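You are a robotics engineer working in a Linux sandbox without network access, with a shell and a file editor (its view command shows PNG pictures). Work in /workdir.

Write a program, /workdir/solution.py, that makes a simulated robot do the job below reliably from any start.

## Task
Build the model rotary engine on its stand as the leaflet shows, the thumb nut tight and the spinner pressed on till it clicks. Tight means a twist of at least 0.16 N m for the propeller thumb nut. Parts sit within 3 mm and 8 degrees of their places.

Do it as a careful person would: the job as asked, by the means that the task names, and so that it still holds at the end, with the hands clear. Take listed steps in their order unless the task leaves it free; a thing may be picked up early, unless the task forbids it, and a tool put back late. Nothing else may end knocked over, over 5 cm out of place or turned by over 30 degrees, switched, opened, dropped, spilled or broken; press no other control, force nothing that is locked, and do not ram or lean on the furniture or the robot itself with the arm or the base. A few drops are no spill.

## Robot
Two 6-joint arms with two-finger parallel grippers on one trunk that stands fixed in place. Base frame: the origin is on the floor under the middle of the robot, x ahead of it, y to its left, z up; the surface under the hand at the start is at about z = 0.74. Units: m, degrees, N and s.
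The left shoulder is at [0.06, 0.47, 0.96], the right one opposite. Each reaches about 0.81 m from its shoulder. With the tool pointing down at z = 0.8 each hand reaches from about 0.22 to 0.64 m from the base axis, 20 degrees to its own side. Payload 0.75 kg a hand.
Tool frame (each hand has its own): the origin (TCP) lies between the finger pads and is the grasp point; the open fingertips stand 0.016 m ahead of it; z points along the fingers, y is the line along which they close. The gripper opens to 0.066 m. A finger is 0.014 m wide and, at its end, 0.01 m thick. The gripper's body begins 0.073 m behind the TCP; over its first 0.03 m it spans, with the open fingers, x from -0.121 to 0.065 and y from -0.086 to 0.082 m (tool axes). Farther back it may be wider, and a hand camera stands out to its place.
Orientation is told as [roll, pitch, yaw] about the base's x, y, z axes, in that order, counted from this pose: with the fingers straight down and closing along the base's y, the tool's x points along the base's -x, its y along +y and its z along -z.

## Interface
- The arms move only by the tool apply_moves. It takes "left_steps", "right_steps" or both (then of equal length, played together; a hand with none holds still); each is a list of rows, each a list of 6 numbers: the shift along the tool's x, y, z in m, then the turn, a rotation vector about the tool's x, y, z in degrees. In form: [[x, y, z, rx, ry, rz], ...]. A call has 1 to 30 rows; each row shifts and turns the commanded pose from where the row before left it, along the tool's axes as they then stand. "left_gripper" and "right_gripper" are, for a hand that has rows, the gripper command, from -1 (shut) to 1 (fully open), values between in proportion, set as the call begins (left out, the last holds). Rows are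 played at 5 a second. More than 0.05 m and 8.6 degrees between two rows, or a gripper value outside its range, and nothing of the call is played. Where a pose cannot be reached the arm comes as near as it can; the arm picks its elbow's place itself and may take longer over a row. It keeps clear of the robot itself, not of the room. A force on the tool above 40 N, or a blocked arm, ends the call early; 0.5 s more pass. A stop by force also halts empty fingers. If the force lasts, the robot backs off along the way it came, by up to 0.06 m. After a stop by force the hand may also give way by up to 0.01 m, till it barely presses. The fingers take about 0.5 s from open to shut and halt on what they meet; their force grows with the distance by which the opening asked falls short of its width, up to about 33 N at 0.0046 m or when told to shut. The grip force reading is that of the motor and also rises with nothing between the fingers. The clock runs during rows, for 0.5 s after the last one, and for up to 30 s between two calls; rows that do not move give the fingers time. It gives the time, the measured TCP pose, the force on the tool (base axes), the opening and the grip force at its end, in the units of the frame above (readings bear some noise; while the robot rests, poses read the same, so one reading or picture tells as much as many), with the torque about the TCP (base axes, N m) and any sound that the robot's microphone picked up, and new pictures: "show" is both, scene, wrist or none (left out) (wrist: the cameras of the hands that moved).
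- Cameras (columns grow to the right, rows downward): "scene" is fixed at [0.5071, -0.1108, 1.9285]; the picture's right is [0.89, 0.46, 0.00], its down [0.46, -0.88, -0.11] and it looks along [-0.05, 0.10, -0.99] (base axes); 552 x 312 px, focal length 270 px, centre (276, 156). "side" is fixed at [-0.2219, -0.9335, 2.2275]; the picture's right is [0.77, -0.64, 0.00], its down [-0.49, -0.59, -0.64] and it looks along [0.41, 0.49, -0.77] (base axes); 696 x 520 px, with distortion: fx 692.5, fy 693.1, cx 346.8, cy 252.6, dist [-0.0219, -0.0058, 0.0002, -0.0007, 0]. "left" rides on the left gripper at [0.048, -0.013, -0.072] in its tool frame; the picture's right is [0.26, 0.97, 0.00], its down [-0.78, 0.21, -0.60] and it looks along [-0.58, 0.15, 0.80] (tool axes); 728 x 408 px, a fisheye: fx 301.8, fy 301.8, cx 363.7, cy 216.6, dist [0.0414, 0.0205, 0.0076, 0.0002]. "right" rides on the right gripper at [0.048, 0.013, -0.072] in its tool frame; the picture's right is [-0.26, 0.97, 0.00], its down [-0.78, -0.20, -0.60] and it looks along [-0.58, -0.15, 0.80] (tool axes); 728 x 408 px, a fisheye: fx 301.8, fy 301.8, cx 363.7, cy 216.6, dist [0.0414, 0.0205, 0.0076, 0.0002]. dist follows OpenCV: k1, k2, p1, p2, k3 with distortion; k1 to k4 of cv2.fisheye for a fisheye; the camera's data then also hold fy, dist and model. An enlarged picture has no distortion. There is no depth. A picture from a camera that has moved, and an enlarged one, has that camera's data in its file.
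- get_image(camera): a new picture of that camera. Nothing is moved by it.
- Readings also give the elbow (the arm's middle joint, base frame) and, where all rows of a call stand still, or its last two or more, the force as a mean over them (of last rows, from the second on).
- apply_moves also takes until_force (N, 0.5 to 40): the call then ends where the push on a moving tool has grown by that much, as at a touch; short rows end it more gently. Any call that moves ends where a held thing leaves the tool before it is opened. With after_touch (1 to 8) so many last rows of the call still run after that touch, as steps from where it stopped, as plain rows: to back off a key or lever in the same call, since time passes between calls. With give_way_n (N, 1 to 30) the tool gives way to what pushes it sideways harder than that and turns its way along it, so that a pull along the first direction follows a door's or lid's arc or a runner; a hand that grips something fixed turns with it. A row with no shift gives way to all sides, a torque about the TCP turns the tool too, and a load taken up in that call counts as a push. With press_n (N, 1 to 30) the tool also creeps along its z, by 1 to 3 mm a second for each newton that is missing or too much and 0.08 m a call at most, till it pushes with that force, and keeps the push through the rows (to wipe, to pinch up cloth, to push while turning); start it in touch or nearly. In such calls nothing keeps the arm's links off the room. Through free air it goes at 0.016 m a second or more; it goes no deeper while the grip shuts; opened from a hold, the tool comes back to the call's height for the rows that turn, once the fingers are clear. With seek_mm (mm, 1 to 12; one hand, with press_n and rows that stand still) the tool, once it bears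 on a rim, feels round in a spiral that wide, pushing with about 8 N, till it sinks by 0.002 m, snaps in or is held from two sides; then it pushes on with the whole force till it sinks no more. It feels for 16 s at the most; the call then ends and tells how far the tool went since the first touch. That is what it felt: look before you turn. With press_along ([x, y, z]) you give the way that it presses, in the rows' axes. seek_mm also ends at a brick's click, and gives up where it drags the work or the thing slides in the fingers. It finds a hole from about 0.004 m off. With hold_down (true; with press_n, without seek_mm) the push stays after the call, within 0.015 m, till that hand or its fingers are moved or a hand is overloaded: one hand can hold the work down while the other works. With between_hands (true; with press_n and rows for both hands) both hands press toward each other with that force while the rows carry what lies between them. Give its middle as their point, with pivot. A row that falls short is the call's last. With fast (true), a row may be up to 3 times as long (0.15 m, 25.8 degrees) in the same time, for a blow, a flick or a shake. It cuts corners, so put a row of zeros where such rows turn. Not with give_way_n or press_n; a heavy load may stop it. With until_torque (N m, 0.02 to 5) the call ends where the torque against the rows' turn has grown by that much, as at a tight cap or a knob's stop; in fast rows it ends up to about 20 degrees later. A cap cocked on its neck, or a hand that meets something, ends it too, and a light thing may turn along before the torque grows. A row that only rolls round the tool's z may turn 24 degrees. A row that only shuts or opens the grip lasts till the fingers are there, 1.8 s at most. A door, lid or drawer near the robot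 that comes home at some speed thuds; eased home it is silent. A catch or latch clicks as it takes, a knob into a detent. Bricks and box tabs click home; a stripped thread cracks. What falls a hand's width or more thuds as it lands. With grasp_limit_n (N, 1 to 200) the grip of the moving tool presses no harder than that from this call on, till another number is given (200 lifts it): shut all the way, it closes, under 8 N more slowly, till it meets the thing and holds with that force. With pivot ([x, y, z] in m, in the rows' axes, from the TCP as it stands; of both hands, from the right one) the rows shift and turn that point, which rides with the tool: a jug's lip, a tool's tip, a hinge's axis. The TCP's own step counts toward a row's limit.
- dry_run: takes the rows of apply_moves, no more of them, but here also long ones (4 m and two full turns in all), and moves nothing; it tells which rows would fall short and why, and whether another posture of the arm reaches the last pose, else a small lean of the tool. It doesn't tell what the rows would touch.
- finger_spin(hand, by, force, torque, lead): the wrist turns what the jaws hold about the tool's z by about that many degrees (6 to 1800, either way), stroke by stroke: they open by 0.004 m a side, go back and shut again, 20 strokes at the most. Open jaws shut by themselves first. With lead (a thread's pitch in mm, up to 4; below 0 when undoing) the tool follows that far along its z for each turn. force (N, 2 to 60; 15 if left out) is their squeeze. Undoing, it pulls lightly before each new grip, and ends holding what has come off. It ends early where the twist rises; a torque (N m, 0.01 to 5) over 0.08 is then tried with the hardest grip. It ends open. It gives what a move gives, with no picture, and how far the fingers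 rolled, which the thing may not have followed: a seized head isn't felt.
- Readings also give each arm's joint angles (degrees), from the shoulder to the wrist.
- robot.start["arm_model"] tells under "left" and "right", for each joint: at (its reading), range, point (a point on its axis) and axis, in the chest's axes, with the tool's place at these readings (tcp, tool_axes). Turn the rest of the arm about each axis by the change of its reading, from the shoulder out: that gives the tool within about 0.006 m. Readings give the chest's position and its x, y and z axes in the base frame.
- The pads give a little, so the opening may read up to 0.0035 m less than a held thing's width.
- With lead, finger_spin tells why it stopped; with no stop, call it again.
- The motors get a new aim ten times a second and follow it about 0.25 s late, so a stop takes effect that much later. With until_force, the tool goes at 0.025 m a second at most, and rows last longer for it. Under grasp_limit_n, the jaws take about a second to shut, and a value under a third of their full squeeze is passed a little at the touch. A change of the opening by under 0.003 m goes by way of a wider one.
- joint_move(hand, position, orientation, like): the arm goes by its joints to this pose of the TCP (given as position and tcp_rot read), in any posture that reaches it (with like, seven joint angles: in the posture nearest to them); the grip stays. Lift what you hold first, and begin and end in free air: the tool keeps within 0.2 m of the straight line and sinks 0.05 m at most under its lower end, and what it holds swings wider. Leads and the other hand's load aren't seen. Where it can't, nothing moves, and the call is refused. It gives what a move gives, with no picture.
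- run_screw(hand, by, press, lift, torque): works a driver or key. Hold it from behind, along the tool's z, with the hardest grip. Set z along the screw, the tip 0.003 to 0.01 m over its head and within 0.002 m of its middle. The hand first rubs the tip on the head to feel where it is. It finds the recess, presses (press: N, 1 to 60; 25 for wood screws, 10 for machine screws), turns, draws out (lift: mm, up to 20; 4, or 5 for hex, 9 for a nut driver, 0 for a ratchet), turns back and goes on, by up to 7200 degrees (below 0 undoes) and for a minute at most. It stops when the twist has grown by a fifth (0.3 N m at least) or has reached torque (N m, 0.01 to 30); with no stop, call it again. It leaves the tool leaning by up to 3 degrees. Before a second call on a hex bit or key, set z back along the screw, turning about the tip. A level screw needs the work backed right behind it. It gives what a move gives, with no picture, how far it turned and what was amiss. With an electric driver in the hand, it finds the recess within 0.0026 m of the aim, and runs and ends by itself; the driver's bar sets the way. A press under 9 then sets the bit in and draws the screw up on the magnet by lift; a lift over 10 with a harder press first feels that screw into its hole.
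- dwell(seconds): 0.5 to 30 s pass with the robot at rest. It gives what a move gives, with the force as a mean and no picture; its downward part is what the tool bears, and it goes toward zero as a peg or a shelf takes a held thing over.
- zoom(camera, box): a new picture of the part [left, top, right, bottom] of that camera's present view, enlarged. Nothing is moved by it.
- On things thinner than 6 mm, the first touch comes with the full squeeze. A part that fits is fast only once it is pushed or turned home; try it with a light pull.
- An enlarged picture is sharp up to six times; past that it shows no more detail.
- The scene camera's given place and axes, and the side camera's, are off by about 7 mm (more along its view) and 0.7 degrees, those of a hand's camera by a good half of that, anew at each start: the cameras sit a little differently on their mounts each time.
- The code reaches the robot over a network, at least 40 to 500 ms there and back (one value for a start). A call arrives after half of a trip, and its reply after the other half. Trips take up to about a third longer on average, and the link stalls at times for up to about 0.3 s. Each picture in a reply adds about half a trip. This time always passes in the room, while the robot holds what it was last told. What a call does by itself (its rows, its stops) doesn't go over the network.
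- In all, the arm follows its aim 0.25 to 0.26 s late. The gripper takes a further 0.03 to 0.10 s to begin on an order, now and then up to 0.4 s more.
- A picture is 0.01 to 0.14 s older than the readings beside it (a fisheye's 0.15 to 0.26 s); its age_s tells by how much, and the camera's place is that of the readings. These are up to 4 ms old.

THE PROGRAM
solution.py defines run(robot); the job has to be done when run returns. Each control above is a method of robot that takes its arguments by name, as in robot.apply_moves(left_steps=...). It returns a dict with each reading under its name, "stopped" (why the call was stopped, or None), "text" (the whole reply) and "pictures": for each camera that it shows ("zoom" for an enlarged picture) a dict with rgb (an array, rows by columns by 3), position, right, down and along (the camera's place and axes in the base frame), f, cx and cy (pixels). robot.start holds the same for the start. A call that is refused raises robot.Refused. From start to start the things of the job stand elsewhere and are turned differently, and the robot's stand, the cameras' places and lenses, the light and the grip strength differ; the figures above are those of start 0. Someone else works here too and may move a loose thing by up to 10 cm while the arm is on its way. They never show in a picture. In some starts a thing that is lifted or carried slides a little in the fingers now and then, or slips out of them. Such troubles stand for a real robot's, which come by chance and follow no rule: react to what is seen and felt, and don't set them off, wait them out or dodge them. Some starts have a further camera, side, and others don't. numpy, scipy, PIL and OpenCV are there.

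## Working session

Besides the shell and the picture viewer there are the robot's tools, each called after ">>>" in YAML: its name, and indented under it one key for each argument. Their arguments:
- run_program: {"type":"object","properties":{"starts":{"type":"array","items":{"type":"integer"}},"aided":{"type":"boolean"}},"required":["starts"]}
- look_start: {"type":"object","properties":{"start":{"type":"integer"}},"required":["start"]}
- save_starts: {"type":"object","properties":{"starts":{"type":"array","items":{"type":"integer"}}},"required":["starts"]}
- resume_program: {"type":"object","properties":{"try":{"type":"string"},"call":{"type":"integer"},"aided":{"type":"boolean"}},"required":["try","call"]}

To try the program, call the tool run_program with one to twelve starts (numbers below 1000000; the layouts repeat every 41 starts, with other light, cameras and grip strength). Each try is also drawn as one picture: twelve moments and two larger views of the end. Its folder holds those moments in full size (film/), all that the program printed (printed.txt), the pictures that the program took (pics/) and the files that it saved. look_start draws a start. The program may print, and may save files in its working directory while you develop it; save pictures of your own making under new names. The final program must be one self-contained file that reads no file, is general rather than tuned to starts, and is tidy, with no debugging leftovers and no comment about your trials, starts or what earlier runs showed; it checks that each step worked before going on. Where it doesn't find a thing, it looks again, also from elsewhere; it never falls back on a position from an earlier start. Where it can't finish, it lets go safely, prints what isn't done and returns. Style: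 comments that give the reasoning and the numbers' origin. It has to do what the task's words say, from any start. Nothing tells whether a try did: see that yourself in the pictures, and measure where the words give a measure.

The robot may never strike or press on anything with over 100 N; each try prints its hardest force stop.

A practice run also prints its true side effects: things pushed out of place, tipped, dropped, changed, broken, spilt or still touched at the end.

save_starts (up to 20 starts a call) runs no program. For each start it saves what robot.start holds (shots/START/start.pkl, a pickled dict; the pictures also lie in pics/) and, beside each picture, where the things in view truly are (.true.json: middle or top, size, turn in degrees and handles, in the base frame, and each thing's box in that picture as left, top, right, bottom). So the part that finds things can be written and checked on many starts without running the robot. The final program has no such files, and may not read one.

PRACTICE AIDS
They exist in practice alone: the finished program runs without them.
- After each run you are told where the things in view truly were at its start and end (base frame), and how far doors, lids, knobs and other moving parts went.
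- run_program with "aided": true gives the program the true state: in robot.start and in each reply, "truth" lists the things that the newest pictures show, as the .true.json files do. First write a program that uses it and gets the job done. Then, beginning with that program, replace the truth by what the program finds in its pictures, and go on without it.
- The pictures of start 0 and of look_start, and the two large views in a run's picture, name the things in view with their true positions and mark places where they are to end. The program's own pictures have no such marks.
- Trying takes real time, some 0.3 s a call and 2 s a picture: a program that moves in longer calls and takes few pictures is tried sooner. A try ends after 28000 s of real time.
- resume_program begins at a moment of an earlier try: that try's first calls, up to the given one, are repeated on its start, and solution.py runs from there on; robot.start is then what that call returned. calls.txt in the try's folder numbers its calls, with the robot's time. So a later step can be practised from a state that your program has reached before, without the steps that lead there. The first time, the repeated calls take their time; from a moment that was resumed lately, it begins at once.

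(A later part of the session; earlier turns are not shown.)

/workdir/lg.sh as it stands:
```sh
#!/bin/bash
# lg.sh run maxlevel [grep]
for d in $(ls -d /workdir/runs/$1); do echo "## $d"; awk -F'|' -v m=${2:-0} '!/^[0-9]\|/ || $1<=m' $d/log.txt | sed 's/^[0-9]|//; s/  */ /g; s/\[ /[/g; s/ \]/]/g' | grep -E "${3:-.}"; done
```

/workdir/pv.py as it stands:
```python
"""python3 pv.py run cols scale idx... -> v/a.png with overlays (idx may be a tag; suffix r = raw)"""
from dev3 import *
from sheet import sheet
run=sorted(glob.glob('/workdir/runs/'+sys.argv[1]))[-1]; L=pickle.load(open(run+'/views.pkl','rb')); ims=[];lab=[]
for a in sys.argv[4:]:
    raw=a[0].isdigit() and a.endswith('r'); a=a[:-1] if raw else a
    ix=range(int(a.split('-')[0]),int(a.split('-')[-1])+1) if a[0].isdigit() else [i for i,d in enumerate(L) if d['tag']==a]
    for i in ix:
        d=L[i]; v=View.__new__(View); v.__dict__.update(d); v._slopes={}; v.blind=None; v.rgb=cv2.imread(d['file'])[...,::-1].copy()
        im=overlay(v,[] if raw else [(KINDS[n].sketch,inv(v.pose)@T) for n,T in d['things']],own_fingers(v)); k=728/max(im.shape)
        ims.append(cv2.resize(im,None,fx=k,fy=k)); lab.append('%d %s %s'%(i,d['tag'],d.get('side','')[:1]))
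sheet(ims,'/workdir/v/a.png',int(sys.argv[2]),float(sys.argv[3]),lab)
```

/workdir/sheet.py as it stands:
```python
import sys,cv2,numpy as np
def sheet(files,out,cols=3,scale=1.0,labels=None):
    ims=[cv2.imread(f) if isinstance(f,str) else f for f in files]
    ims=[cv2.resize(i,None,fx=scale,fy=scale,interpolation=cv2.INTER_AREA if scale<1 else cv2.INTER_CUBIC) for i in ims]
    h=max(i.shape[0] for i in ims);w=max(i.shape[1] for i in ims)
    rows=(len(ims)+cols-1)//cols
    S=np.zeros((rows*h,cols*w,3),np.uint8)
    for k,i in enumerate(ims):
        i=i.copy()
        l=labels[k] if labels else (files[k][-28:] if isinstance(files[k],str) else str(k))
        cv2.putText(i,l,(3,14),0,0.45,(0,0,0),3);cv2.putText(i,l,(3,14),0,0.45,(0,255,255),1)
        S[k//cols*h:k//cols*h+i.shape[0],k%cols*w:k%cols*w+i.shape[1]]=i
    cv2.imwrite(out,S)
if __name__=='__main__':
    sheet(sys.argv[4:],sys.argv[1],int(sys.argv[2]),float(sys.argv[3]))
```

```bash
cd /workdir && sed -n 238,300p src/j_hands.py; cat src/h_bench.py
```

```text
                found = [] if afresh else self.bench.search(views[-3:], [kind])
                if found:
                    return found[0]
        if afresh:
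            self.bench.things = [thing for thing in self.bench.things if thing.placed]
            self.bench.search(views)
            return next(iter(self.bench.loose(kind)), None)
        return None

    def look_for(self, kind, thing=None):
        """Finds a loose thing afresh: where it was last seen, then round that place, then all over the mat."""
        x, y = np.meshgrid([-0.1, 0.1], [-0.36, -0.18, 0, 0.18, 0.36])
        everywhere = self.bench.middle + np.c_[x.ravel(), y.ravel(), 0 * x.ravel()]
        last = self.bench.middle if thing is None else thing.middle * [1, 1, 0]
        thing = min(self.bench.loose(kind), key=lambda known: norm(known.middle - last) - (known is thing), default=None)
        last = last if thing is None else thing.middle * [1, 1, 0]
        near = [] if thing is None else last + 0.09 * np.r_[[0 * Z], radial(np.arange(4) * 90 * DEG)]
        for search in (([], 0), (near, 0.36), (sorted(everywhere, key=lambda p: norm(p - last)), 0.28), (everywhere, 0.36, True)):
            thing = thing or self.scan(kind, *search)
            thing = thing and self.inspect(thing)
            if thing:
                return thing
        raise Trouble('the %s is nowhere to be seen' % kind.name)

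    def grasp(self, arm, thing, grasp):
        kind, way, back = thing.kind, way_out(thing.pose @ grasp), backing(thing.kind, thing.pose, grasp)
        self.go(arm, shifted(thing.pose @ grasp, back + 35 * MM * way), opening_for(kind, grasp))
        self.take_bearings(arm)
        # A last look, with the camera of the hand that grasps: the errors of that arm then cancel.
        view, before = arm.zoom_on(extent(thing, 8 * MM)), thing.pose
        thing.spread = spread_of([1.5 * MM, 1.5 * MM, 0.5 * MM], np.array([0.5, 0.5, 1]) * DEG)
        share = thing.measure(view, 3 * MM)
        log(' before', gap(before, thing.pose) / U, 'share %.2f' % share, level=1)  #dev
        show('before', view, thing)  #dev
        if share < 0.25:
            raise Trouble('the %s has been moved' % kind.name)
        T = thing.pose @ grasp
        arm.settle(shifted(T, back + (kind.height + 12 * MM) * way), 0.8 * MM, 6 * MM)
        left = arm.sink(shifted(T, back), way=way)
        self.check(arm)
        if left > (5 if kind is CYLINDER else 3) * MM:
            raise Trouble('the fingers do not get down beside the %s' % kind.name)
        if kind in CHORDS:
            for share in (0.6, 1):
                arm.creep(gap(arm.tool(), T)[:3] * [share, share, 0], learn=False)
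                self.check(arm)
        if kind is COVER:       # so flat that a fingertip's leading corner meets it only with the other one on the mat
            arm.sink(shifted(T, -3.5 * MM * Z), 2.5 * MM)
        log(' at grasp', gap(T, arm.tool()) / U, level=1)  #dev
        arm.send([], opening=0, still=4)
        log(' shut', '%.1f' % (arm.opening / MM), arm.squeeze, gap(T, arm.tool()) / U, level=1)  #dev
        self.holder, self.held, self.grip, thing.placed = arm, thing, inv(arm.tool()) @ thing.pose, False
        self.check(arm)

    def pick(self, arm, thing, grasp):
        self.grasp(arm, thing, grasp)
        self.shift(arm, 35 * MM * Z, still=2)
        # The fingers have centred the thing between them.
        self.grip = shifted(self.grip, -Y * apply(self.grip @ grasp, TIP)[1])
        self.find_grip([arm.zoom_on(extent(self.carried(), 12 * MM))], True)

    def carried(self):
        """The held thing, at the pose that the readings and the grip give."""
from g_find import *

# ---------------------------------------------------------------- what lies on the bench

# The most telling kinds come first, so that what they explain is not taken for something else.
KIT = {STAND: 1, RING: 1, INTAKE: 1, PROPELLER: 1, PUSH_RODS: 1, CRANKCASE: 1, COVER: 1, BOSS: 1, CYLINDER: 9,
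       NUT: 1, WASHER: 1, SPINNER: 1, PEDESTAL: 3, PEG: 12}
LOOKALIKES = {NUT: WASHER, WASHER: NUT}     # in a lamp's glare, both are white rings


class Bench:
    """The mat, the leaflet behind it, and the things found."""

    def __init__(self, middle, arms=()):
        self.middle, self.arms = middle, arms
        self.things = []
        self.setbacks = 0       # how often the present step has gone wrong
        self.leaflet = (-np.inf, np.inf)        # its ends along y
        self.reserved = np.zeros((0, 3))        # where a hand is to go, so that nothing is laid there

    @property
    def whim(self):
        """After a setback the costs of the grasps are shuffled by this much, so that another one gets its turn."""
        return 1.0 * self.setbacks

    def on_mat(self, point, margin=0.0):
        return np.all(np.abs(point - self.middle)[..., :2] < MAT_SIZE / 2 - margin, -1)

    def edge(self):
        """Points along the mat's edge, which a finger may meet with its flank."""
        corners = self.middle + np.c_[MAT_SIZE / 2 * [[1, 1], [1, -1], [-1, -1], [-1, 1]], np.zeros(4)]
        return np.concatenate([np.linspace(a, b, int(norm(b - a) / (3 * MM))) for a, b in zip(corners, np.roll(corners, 1, 0))])

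    def measure(self, views):
        """Finds the mat's edges and the leaflet's ends."""
        def profile(points, test):      # how much of each row of points passes, where any view shows it
            passed, shown = np.zeros((2, len(points)))
            for view in views:
                flat = points.reshape(-1, 3)
                valid = shows(view, flat) & (unit(view.pose[:3, 3] - flat)[:, 2] > 0.6)
                passed += (valid & test(view, colours_at(view, flat))).reshape(len(points), -1).sum(1)
                shown += valid.reshape(len(points), -1).sum(1)
            return passed / np.maximum(shown, 1)

        steps = np.arange(-30, 31) * MM
        for axis in (0, 1):
            out, along = np.eye(3)[axis], np.linspace(-0.45, 0.45, 60)[:, None] * MAT_SIZE[1 - axis] * np.eye(3)[1 - axis]
            green = [profile(self.middle + (steps[:, None, None] + sign * MAT_SIZE[axis] / 2) * out + along,
                             lambda view, rgb: is_mat(rgb)) - 0.4 for sign in (-1, 1)]
            self.middle = self.middle + out * steps[np.argmax(np.cumsum(green[1] - green[0]))]
        y = self.middle[1] + np.arange(-0.5, 0.5, 0.01)
        strip = y[:, None, None] * Y + (self.middle[0] + MAT_SIZE[0] / 2 + np.arange(40, 76, 3)[:, None] * MM) * X
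        paper = np.convolve(profile(strip, lambda view, rgb: likeness(view, rgb, 'paper') > 0.3), np.ones(3) / 3, 'same')
        total = np.r_[0, np.cumsum(paper - 0.25)]
        first, last = np.unravel_index(np.argmax(np.triu(total - total[:, None])), (len(total),) * 2)
        if last - first > 15:
            self.leaflet = (y[first] - 0.015, y[last - 1] + 0.015)

    def floor(self, points, margin=-3 * MM):
        return np.where(self.on_mat(points, margin), 0.0, TABLE)

    def headroom(self, points):
        """How far points are from mat, table and leaflet, which begins 15 mm behind the mat and leans by 28 degrees."""
        x, y, z = np.moveaxis(points, -1, 0)
        before = self.middle[0] + MAT_SIZE[0] / 2 + 12 * MM + 0.48 * z - x
        return np.minimum(z - self.floor(points), np.max([before, self.leaflet[0] - y, y - self.leaflet[1], z - 0.28], 0))

    def all(self, kind):
        return [thing for thing in self.things if thing.kind is kind]

    @property
    def stand(self):
        return self.all(STAND)[0]

    def loose(self, kind=None):
        return [thing for thing in self.things
                if not thing.placed and thing.kind not in (PEG, PEDESTAL) and kind in (None, thing.kind)]

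    def lying_on(self, thing):
        """A loose thing that reaches over this one, if any does."""
        own = thing.cloud()
        below = cKDTree(own[:, :2])
        for other in self.loose():
            points = other.cloud()
            points = points[below.query(points[:, :2], distance_upper_bound=2 * MM)[0] < 2 * MM]
            if other is not thing and len(points) > 12:
                under = own[cKDTree(points[:, :2]).query(own[:, :2], distance_upper_bound=3 * MM)[0] < 3 * MM]
                if points[:, 2].mean() > under[:, 2].mean():
                    return other
        return None

    def overshadowed(self, points, margin=0.0):
        """Whether the finished model would hang over a thing, given by its points, or hide it from the hands.

        The cylinders reach out 86 mm. To get behind the model, a hand has to lean right across it.
        """
        offsets = (points - self.stand.middle)[..., :2]
        x, y = np.moveaxis(offsets.mean(-2), -1, 0)
        return (norm(offsets).min(-1) < 86 * MM + margin) | (x > -30 * MM) & (np.abs(y) < 0.11 + margin)

    def model(self, without=None):
        """The shape of the stand and of what has been built on it."""
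        shape = Shape()
        for part in self.things:
            if part.placed and part is not without:
                shape.add(part.kind.sketch, part.pose, edges=False)
        return shape

    def plans(self, views):
        """Parts lie on the mat or just beside it; what lies farther off belongs to other work."""
        edge = MAT_SIZE / 2 + 0.09
        return [Plan(view, self.middle[:2] - edge, self.middle[:2] + edge) for view in views]

    def explained(self, point, kind):
        """Whether a thing already found lies at this place."""
        for thing in self.things:
            local = apply(inv(thing.pose), point)
            if thing.kind is CYLINDER:
                if norm(local[:2] - [np.clip(local[0], 0, 55 * MM), 0]) < 13 * MM or norm(point - thing.middle) < 15 * MM:
                    return True
            elif thing.kind not in (PEG, PEDESTAL) or kind in (PEG, PEDESTAL):
                if norm((point - thing.middle)[:2]) < thing.kind.radius + min(kind.radius, 10 * MM) / 2:
                    return True
        return False

    def search(self, views, kinds=KIT):
        """Adds what the views show of the kinds that are not complete yet. Returns the things added."""
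        plans, added = self.plans(views), []
        for kind in kinds:
            wanted = KIT[kind] - len(self.all(kind))
            if wanted <= 0:
                continue
            fits, tried = [], []
            for score, eye, ray, angle in sorted((p for plan in plans for p in plan.peaks(kind)), key=lambda p: -p[0]):
                point = eye + ray
                if (not self.on_mat(point, 0.01 if kind in (PEG, PEDESTAL) else -0.055) or self.headroom(point) < 0 or self.explained(point, kind)
                        or any(norm(point - p) < max(kind.radius, 16 * MM) for p in tried)):
                    continue
                tried.append(point)
                chosen = best_views(views, point, 30 * MM if kind is CYLINDER else kind.radius)
                floors = [0] + [TABLE] * (not self.on_mat(point, 10 * MM)) + [9 * MM] * (kind in (PROPELLER, WASHER, NUT))

                def rated(guess):
                    thing = identify(guess, chosen, eye, ray, angle, floors)
                    return thing.share * (1 if guess is CYLINDER else thing.colour_match(chosen)), thing

                merit, thing = rated(kind) if chosen else (0, None)
                if merit > 0.3 and not (kind in LOOKALIKES and rated(LOOKALIKES[kind])[0] > merit):
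                    fits.append((merit, thing))
                if sum(merit > 0.55 for merit, _ in fits) >= wanted or len(tried) >= wanted + 4:
                    break
            for merit, thing in sorted(fits, key=lambda fit: -fit[0]):
                if len(self.all(kind)) < KIT[kind] and not self.explained(thing.middle, kind):
                    thing.merit = merit  #dev
                    self.things.append(thing)
                    added.append(thing)
        return added
```

```bash
cd /workdir && cat src/k_build.py; cat t35.py t51.py t46.py lay.py
```

```text
from j_hands import *

# ---------------------------------------------------------------- building the engine

SEATED = 1.8 * MM       # well within the 3 mm that are asked for
# A slot leaves 0.4 mm a side and has no chamfer, and a collar that lands on the crankcase tips the cylinder.
# So the flange comes down this many millimetres too far out, and feels its way in with the collar against the face.
STAND_OFF = 1.1
ZIGZAG = [(-0.6, 0), (-0.6, 1.2), (-0.6, -1.2), (0.3, 0), (-1.1, 0.6), (-0.3, -1.7), (-0.4, 1.7), (-1, -0.5)]       # outward, sideways
Pending = collections.namedtuple('Pending', 'thing on_reference reference rise')


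class Builder(Hands):

    def __init__(self, robot):
        super().__init__(robot)
        self.slots = None       # the order in which the crankcase's slots are filled
        self.pending = None     # the part that has been brought to the model, but isn't known to be seated yet

    def on_axis(self, height):
        return apply(self.stand.pose, Z * height * MM)

    def above(self, T):
        """How far the held thing is above a pose."""
        return self.carried().pose[2, 3] - T[2, 3]

    def look_at_grip(self):
        return self.find_grip([self.holder.zoom_on(extent(self.carried(), 10 * MM))])

    # ---- into a slot or onto the shaft

    def line_up(self, at, reference, focus, anchor, within):
        """Holds the thing just above its way in, measuring and correcting till the pictures agree.

        at gives the thing's pose at a height above that, by the model's place as last seen.
        """
        arm, before, unseen = self.holder, None, 0
        for _ in range(5):
            seen = self.relate(reference, focus, anchor)
            unseen += not seen
            if unseen > 2:
                raise Trouble('the %s and the %s do not show together' % (self.held.kind.name, reference.kind.name))
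            if not seen and unseen == 1:      # another look, before the hand goes nearer to what it hasn't seen
                continue
            T = self.tool_for(at(4))
            arm.settle(T, within, 2 * MM, 0.8 * DEG)
            self.check(arm)
            log(' over', gap(at(0), self.carried().pose) / U, seen, level=1)  #dev
            if seen and before is not None and norm(gap(before, T) / np.r_[[1 * MM] * 3, [1.5 * DEG] * 3]) < 1:
                return
            before = T

    def enter(self, at, end, reference, focus, depth, doubt):
        """Lowers the held thing so many millimetres into its way in to an end pose, and makes sure that it went.

        What lands on a rim either holds the hand up or tips between the fingers, which only a picture tells.
        The other hand's camera is unsure along its line of sight, by doubt, so further tries vary the aim that way.
        """
        arm, anchor, kind = self.holder, reference.pose, self.held.kind
        sight = unit((self.other(arm).camera()[:3, 3] - focus.mean(0)) * [1, 1, 0])
        self.take_bearings(arm)
        for tries, aside in enumerate(np.array([0, 1, -1, 0, 2, -2])[:, None] * doubt * sight):
            def aim(height, outward=STAND_OFF * (kind is CYLINDER), sideways=0.0):
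                return shifted(at(height) @ pose(np.array([outward, sideways, 0]) * MM), aside)

            self.line_up(aim, reference, focus, anchor, 0.45 * MM)
            self.guide = at(0)
            if kind is CYLINDER:
                arm.sink(self.tool_for(aim(-1)), 2.4 * MM, 0.7 * MM)
                arm.stir(self.tool_for(aim(-3, 1.4 * STAND_OFF)),
                         [self.tool_for(aim(-3, outward, sideways * (-1) ** tries)) for outward, sideways in ZIGZAG], 4 * MM)
            arm.sink(self.tool_for(aim(-depth, 0)), (0.4 * depth + 0.8) * MM, 0.7 * MM, free=(depth + 1.2) * MM)
            self.check(arm)
            felt = gap(at(0), self.carried().pose) / U  #dev
            self.look_at_grip()
            log(' entry', felt[:3], 'seen', gap(at(0), self.carried().pose) / U)  #dev
            if self.above(at(0)) < -0.55 * depth * MM:
                return
            arm.follow(arm.line(self.tool_for(at(8)), 4 * MM) or [arm.q], still=2)
            T = self.tool_for(end)
            if arm.solve(T, 0) is None or Space(self.bench, arm, [self.held]).hand(T, opening_for(kind)) < -2 * MM:
                raise Trouble('the %s has shifted too far in the fingers' % kind.name)
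        raise Trouble('the %s does not find its way in' % kind.name)

    def slide_down(self, T):
        """Takes the held thing down what guides it to a pose, and rocks it a little where it sticks."""
        arm = self.holder
        for _ in range(3):
            stalls = 0
            while self.above(T) > 0.7 * MM and stalls < 3:
                left = self.above(T)
                # A push that is held back must not turn sideways, or friction wedges the part on its guide.
                push = -Z * (0.5 + min(left / (8 * MM), 1.5) + 1.5 * stalls)
                low = shifted(T, Z * max(left - (2 if stalls else 7) * MM, 0))
                rocks = np.array([[1, 0, 2], [0, 1, -2], [-1, 0, 2], [0, -1, -2]] * bool(stalls) + [[0, 0, 0]]) * 0.8 * DEG * stalls
                arm.follow([arm.toward(self.tool_for(nudged(low, np.r_[0, 0, 0, rock])), arm.q) for rock in rocks.repeat(2, 0)], push=push)
                self.check(arm)
                stalls = stalls + 1 if left - self.above(T) < 0.3 * min(left, 8 * MM) else 0
                log('   slide', gap(T, self.carried().pose) / U, stalls, level=1)  #dev
            self.look_at_grip()
            log(' down', gap(T, self.carried().pose) / U)  #dev
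            if self.above(T) < SEATED:
                return

    def thread(self, goal, depth=8, reference=None):
        """Threads the held disc onto the shaft, or the mounting ring onto the rods. Returns the goal's pose.

        reference is the part that shows where the shaft is, if that is not the stand itself.
        """
        arm, kind, on_stand = self.holder, self.held.kind, inv(self.stand.pose) @ goal.pose
        entry = ROD_TOP if kind is RING else SHAFT_TOP

        def at(height):
            return self.stand.pose @ pose(Z * (entry + height) * MM, on_stand[:3, :3])

        self.go(arm, self.tool_for(at(SHAFT_TOP + 14 - entry)))
        self.pending = Pending(self.held, pose(Z * kind.seat, on_stand[:3, :3]), self.stand, SHAFT_TOP * MM - kind.seat)
        focus = np.array([self.on_axis(entry - drop) for drop in range(0, 32, 2)])
        self.watch(arm, focus, [self.tool_for(at(4)), self.tool_for(goal.pose)], kind.sketch)
        if kind is RING:
            self.guide = at(0)
            arm.follow(arm.line(self.tool_for(at(14)), 8 * MM) or [arm.q], learn=True, still=2)
        self.enter(at, goal.pose, reference or self.stand, focus, depth, 1 * MM)
        return self.stand.pose @ on_stand

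    def bring_disc(self, kind):
        goal = self.fetch(kind, seats_on_shaft(self.bench, kind))
        T = self.thread(goal)
        self.slide_down(T)
        self.let_go(shifted(T, Z * (kind.seat - T[2, 3])))

    def best_cylinder(self, goal):
        """The loose cylinder that is easiest to bring to a slot, as far as is known."""
        loose, best = self.bench.loose(CYLINDER), None
        for thing in loose:
            move = choose(self.bench, self.arms, thing, [goal], limit=best[0] - 0.3 if best else 8)
            best = (move.cost, thing) if move and move.cost < (best[0] if best else 8) else best
        if best:
            return best[1]
        wanted = choose(self.bench, self.arms, Thing(CYLINDER, pose(Z), None), [goal], picking=False)
        return min(loose, key=lambda thing: norm(thing.middle - (wanted.arm.shoulder if wanted else 0)), default=None)

    def bring_cylinder(self, slot):
        case = self.bench.all(CRANKCASE)[0]
        goal = slot_goal(case, slot)
        self.fetch(CYLINDER, [goal], self.best_cylinder(goal))
        arm = self.holder

        def at(height):     # the slots are 16 mm deep
            return shifted(slot_pose(case.pose, slot), (16 + height) * MM * Z)

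        self.go(arm, self.tool_for(at(12)))
        self.pending = Pending(self.held, slot_pose(np.eye(4), slot), case, 18 * MM)
        flange = apply(at(0), np.array([[x, y, z] for x in (-1, 6) for y in (-7, 0, 7) for z in (-7, 2, 12)]) * MM)
        self.watch(arm, flange, [self.tool_for(at(4)), self.tool_for(at(-16))])
        self.enter(at, at(-16), case, extent(case, 2 * MM), 4, 0.25 * MM)
        self.slide_down(at(-16))
        self.let_go(at(-16))

    # ---- making sure

    def find_placed(self, at_once):
        """Looks for the pending part at its seat or somewhat above, and notes it there if it shows.

        at_once begins with the cameras where they are.
        """
        thing, reference, rise = self.pending.thing, self.pending.reference, self.pending.rise
        seat, fit = self.seat(), Thing(thing.kind, thing.pose, None)
        about = reference.middle if thing.kind is CYLINDER else self.on_axis(SHAFT_TOP - 10)
        points = np.concatenate([extent(Thing(thing.kind, shifted(seat, Z * up), None), 8 * MM) for up in (0, rise)] + [[about + Z * 15 * MM]])
        for near in (True, False)[not at_once:]:
            views = [arm.zoom_on(points) for arm in self.arms] if near else self.look_round(points)
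            for view in views:
                self.align(view, reference, about, [(thing.kind.sketch, seat)])
            others, fits = [self.occluders(view, thing) for view in views], []
            for up in np.arange(0, rise + 3 * MM, 6 * MM) if views else ():
                fit = Thing(thing.kind, shifted(seat, Z * up), None)
                fit.slide_to_fit(views, others, Z[None], 3 * MM)
                fits.append((fit.seen(views, width=0.7 * MM, others=others) + 0.05 * (up == 0), up, fit))
            if fits:
                fit = max(fits)[2]
                for reach in (2 * MM, 1 * MM):
                    fit.spread = spread_of(0.7 * MM, np.array([1.5, 1.5, 2]) * DEG)
                    shares = [fit.measure(view, reach, hiding) for view, hiding in zip(views, others)]
                log(' placed', gap(seat, fit.pose) / U, np.array(shares))  #dev
                for view in views: show('placed', view, fit)  #dev
                height = fit.pose[2, 3] - seat[2, 3]
                # It takes better evidence to grasp a part again than to leave it be.
                if max(shares) > 0.42 and (height < SEATED or not near or min(shares) > 0.42):
                    thing.pose, thing.placed = fit.pose if height > SEATED else seat, True
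                    return

    def seat(self):
        return self.pending.reference.pose @ self.pending.on_reference

    def seat_again(self):
        """Takes hold of a part that has stuck on its way down, and slides it on."""
        thing, seat = self.pending.thing, self.seat()
        goals = [Goal(shifted(seat, Z * slide * MM), slide / 2, 0) for slide in (0, 4, 8, 16, 28)
                 if slide * MM < thing.pose[2, 3] - seat[2, 3] - 1 * MM]
        move = choose(self.bench, self.arms, thing, goals)
        if move is None:
            raise Trouble('the %s has stuck where no hand can take it' % thing.kind.name)
        self.grasp(move.arm, thing, move.grasp)
        self.guide = seat
        self.look_at_grip()
        self.slide_down(move.goal.pose)
        self.let_go(seat)

    def deliver(self, bring, *arguments):
        """Brings a part to the model, unless an earlier try or a slip has left it there. Returns the part."""
        if self.pending:
            self.find_placed(False)
        if not (self.pending and self.pending.thing.placed):
            self.pending = None
            bring(*arguments)
            self.find_placed(True)
            if not self.pending.thing.placed:
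                raise Trouble('the %s is not on the model' % self.pending.thing.kind.name)
        return self.pending.thing

    def fit(self, bring, *arguments):
        """Brings a part to the model and sees to it that it is seated."""
        thing = self.deliver(bring, *arguments)
        for tries in itertools.count():
            if thing.pose[2, 3] - self.seat()[2, 3] < SEATED:
                break
            if tries == 2:
                raise Trouble('the %s does not go down to its seat' % thing.kind.name)
            self.seat_again()
            self.find_placed(False)
        self.pending = None

    def attempt(self, step, *arguments):
        """Does a step, and after a mishap begins it anew."""
        self.bench.setbacks, self.bench.reserved = 0, np.zeros((0, 3))
        for mishaps in itertools.count():
            try:
                if mishaps:
                    self.pending = None if self.holder and not self.slipped() else self.pending
                    self.recover()
                    self.find_stand()
                return step(*arguments)
            except (Trouble, self.robot.Refused) as trouble:
                log('TROUBLE', trouble)  #dev
                self.bench.setbacks += 1
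                if mishaps == 8:
                    raise
from dev3 import *
HOOKS['log']=lambda *a,**k:None
def ck(run,name): return pickle.load(open(glob.glob('runs/'+run)[0]+'/ck_%s.pkl'%name,'rb'))[0]
def desc(m): return m and '%.1f %s z %s at %s roll %.0f'%(m.cost,m.arm.side,np.round(m.grasp[:3,2],2),np.round(m.goal.pose[:3,3]/MM),roll_of(m.goal.pose)/DEG)
if __name__=='__main__':
  for s in (492,493,494,496,497,503,506,509,511,514,531):
    job=ck('033*%d'%s,'survey'); b=job.bench; t0=time.time()
    o=[t for t in b.loose() if t.kind not in (RING,INTAKE)]
    a=[t for t in o if b.overshadowed(t.cloud())]; c=[t for t in o if t not in a and shut_in(b,job.arms,t)]
    print(s,len(a),[(t.kind.name[:12],*np.round((t.middle-b.stand.middle)[:2]/MM).astype(int).tolist()) for t in c],'%.1fs'%(time.time()-t0),flush=True)
    for t in a+c:
        t0=time.time(); m=choose(b,job.arms,t,spots(b,t)); print('    ',t.kind.name,np.round(t.middle/MM),desc(m),m and shut_in(b,job.arms,Thing(t.kind,m.goal.pose,None)),'%.1fs'%(time.time()-t0))
  job=ck('033*506','cylinder_3'); b=job.bench
  for t in b.loose(CYLINDER):
    t0=time.time(); print(np.round(t.middle/MM),desc(choose(b,job.arms,t,[slot_goal(b.all(CRANKCASE)[0],job.slots[3])])),'%.1fs'%(time.time()-t0))
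from t33 import *
from t35 import ck,desc
def plan(job,t):
    b=job.bench; goals=seats_on_shaft(b,t.kind); m=choose(b,job.arms,t,goals); print(' direct',desc(m))
    w=[m for a in job.arms if (m:=choose(b,[a],t,goals,picking=False))]; print(' wanted',[desc(m) for m in w],[np.round(apply(m.grasp,TIP)/MM,1) for m in w])
    r=choose(b,job.arms,t,spots(b,t,w),limit=60); print(' relay',desc(r),r and r.goal.then and r.goal.then.arm.side)
    if r:
        t.pose=r.goal.seat; print(' then',desc(choose(b,job.arms,t,goals)))
job=ck('034*537','propeller'); plan(job,job.bench.loose(WASHER)[0])
job=ck('034*554','propeller'); n=unit(np.array([.51,.47,.72])); R=turn(unit(np.cross(Z,n))*np.arccos(n[2]))
t=Thing(WASHER,pose([.426,-.330,0],R),None); t.pose[2,3]-=t.cloud()[:,2].min(); job.bench.things.append(t); print(t.middle/MM); plan(job,t)
for run in ('034*545','035*554','033*531','034*533'):
    L,cks=load(run); job=cks[0][0]; V=[view(d) for d in L[:12]]; b=job.bench; b.things=[]; t0=time.time(); b.search(V)
    print(run,'%.0fs'%(time.time()-t0),len(b.things),[(t.kind.name[:6],np.round(t.pose[:3,3]/MM),round(t.tilt/DEG),round(float(t.merit),2)) for t in b.things if t.kind in (NUT,WASHER,SPINNER,PEDESTAL)])
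from lay import *
import sys
for s in range(41):
    if not os.path.exists('shots/%d'%s): continue
    b=bench_of(s); t=b.all(COVER)
    if not t: continue
    t=t[0]; st=b.stand.pose
    b.things=[x for x in b.things if x.kind in (STAND,COVER,PUSH_RODS,BOSS,PROPELLER)]
    case=st@pose(Z*CRANKCASE.seat)
    for k,T in [(INTAKE,st@pose(Z*INTAKE.seat)),(CRANKCASE,case)]+[(CYLINDER,slot_pose(case,i)) for i in range(9)]:
        x=Thing(k,T,None); x.placed=True; b.things.append(x)
    G=seats_on_shaft(b,COVER)
    d=lambda m:m and '%.1f %s p%.0f slide %.0f'%(m.cost,m.arm.side,np.degrees(np.arccos(-m.grasp[2,2])),(m.goal.pose[2,3]-COVER.seat)/MM)
    print(s,np.round(st[:2,3]/MM),d(choose(b,JOB.arms,t,G)),'|',[d(choose(b,[a],t,G,picking=False)) for a in JOB.arms],flush=True)
from dev3 import *
import json
HOOKS['log']=lambda *a,**k:0
NM={'mounting ring':RING,'intake pipe ring':INTAKE,'crankcase':CRANKCASE,'finned cylinder':CYLINDER,'crankcase cover':COVER,'push rod ring':PUSH_RODS,'propeller boss':BOSS,'wooden propeller':PROPELLER}
def kind_of(n):
    return NM.get(n) or (WASHER if 'washer' in n else NUT if 'nut' in n else SPINNER if 'spinner' in n else STAND if 'stand' in n else None)
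JOB=pickle.load(open('/workdir/runs/030_start410/ck_survey.pkl','rb'))[0]
def layout(s):
    L=json.load(open('/workdir/shots/%d/pics/000_scene.true.json'%s))['things']; th=[]
    for t in L:
        k=kind_of(t['name'])
        if k is None: continue
        c=np.array(t['centre'])-[0,0,.749]; R=turn(Z*t['yaw']*DEG); foot=t['foot_top_z'][0]-.749
        if k is CYLINDER: T=pose(c*[1,1,0]-R@[.027,0,0]+Z*(10.5*MM+(foot if t['tilt']<3 or t['tilt']>40 else 0)),R)
        else: T=pose(c*[1,1,0]+Z*(foot if t['tilt']<3 else max(c[2]-k.height/2,0)),R)
        x=Thing(k,T,None); x.true_tilt=t['tilt']; th.append(x)
    return th
def bench_of(s,st=None):
    th=layout(s); stand=[t for t in th if t.kind is STAND]
    if not stand: return None,th
    c=stand[0].pose[:3,3]; b=Bench(c*[1,1,0]-35*MM*X,JOB.arms); b.things=th; stand[0].placed=True; b.leaflet=(c[1]-0.22,c[1]+0.265)
    return b,th
def bench_of(s):
    th=layout(s); st=pickle.load(open('/workdir/shots/%d/start.pkl'%s,'rb'))
    m=find_mat([st['pictures'][n] for n in ('scene','side') if n in st['pictures']])
    c=np.array([np.round((m[0]+.035-.505)/.02)*.02+.505,np.round(m[1]/.02)*.02,0])
    stand=Thing(STAND,pose(c,turn(Z*30*DEG)),None); stand.placed=True
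    b=Bench(c-35*MM*X,JOB.arms); b.things=[stand]+th; b.leaflet=(c[1]-0.22,c[1]+0.265)
    return b
def pickable(b,t,limit=30):
    og,g,co=grasps_of(t.kind); best=None
    outer = t.cloud()[(norm(t.kind.cloud[:, :2]) > t.kind.radius + 5 * MM) & (t.kind is not CYLINDER)]
    for arm in JOB.arms:
        cost=co+arm.strain(t.pose@og)+slant(t.pose@og); sp=Space(b,arm,[t],more=[outer])
        for k in np.argsort(cost)[:400]:
            if cost[k]>=(best[0] if best else limit): break
            T=t.pose@og[k]
            if all(sp.hand(shifted(T,way_out(T)*h*MM+backing(t.kind,t.pose,og[k])*(h>0)),opening_for(t.kind,og[k]))>0.5*MM for h in (0,12,30)): best=(cost[k],arm.side,k); break
    return best
```

```bash
cd /workdir && python3 pv.py '036*602' 3 1 311 312 313; ./lg.sh '036*602' 1 'spinner' | head -30
```

```text
## /workdir/runs/036_start602
43|78 spinner [426.65 -344.93 0.16] yaw 0 tilt 0 merit 0.36
1737|2616 STEP spinner
1748|2634 inspect spinner [427.99 -349.23 -8.55] z [-0. -0. 1.] merit 0.40
1748|2634 choose spinner right cost 5.3 z [-0. -0.77 -0.64] tip [-0. -5. 5.] at [505. 120. 144.] roll 0 2
1751|2642 TROUBLE the spinner has been moved
1776|2677 inspect spinner [427.41 -348.94 -8.81] z [0.01 0.01 1.] merit 0.36
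1776|2677 choose spinner right cost 5.4 z [0.13 -0.75 -0.64] tip [1. -5. 5.] at [505. 121. 144.] roll 0 2
1779|2686 TROUBLE the spinner has been moved
1807|2725 inspect spinner [427.44 -348.54 -8.83] z [0. 0.01 1.] merit 0.35
1807|2725 choose spinner right cost 5.5 z [0.13 -0.75 -0.64] tip [1. -5. 5.] at [505. 121. 144.] roll 0 2
1810|2734 TROUBLE the spinner has been moved
1838|2774 inspect spinner [427.82 -348.92 -9.26] z [0.01 0. 1.] merit 0.39
1838|2774 choose spinner right cost 5.5 z [0.38 -0.66 -0.64] tip [2. -4. 5.] at [505. 121. 144.] roll 0 3
1841|2783 TROUBLE the spinner has been moved
1868|2821 inspect spinner [427.74 -348.91 -9.08] z [0.01 0.01 1.] merit 0.41
1868|2821 choose spinner right cost 5.3 z [0.13 -0.75 -0.64] tip [1. -5. 5.] at [505. 121. 144.] roll 0 2
1871|2829 TROUBLE the spinner has been moved
1898|2867 inspect spinner [427.87 -349.64 -8.04] z [0. -0. 1.] merit 0.41
1898|2867 choose spinner right cost 5.6 z [0. 0.77 -0.64] tip [0. 5. 5.] at [505. 120. 144.] roll 0 2
1903|2875 TROUBLE the spinner has been moved
1942|2930 inspect spinner [427.51 -348.78 -8.86] z [0.01 0.01 1.] merit 0.38
1942|2930 choose spinner right cost 5.7 z [0.59 -0.49 -0.64] tip [4. -3. 5.] at [505. 120. 144.] roll 0 2
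1947|2941 TROUBLE the spinner has been moved
1975|2980 inspect spinner [427.95 -349.41 -8.15] z [0. 0.01 1.] merit 0.47
1975|2980 choose spinner right cost 5.5 z [-0.38 -0.66 -0.64] tip [-2. -4. 5.] at [505. 120. 144.] roll 0 2
1978|2989 TROUBLE the spinner has been moved
2004|3028 inspect spinner [427.79 -349.32 -8.37] z [0.01 -0. 1.] merit 0.39
2004|3028 choose spinner right cost 5.3 z [-0. -0.77 -0.64] tip [-0. -5. 5.] at [505. 121. 144.] roll 0 2
2007|3036 TROUBLE the spinner has been moved
```

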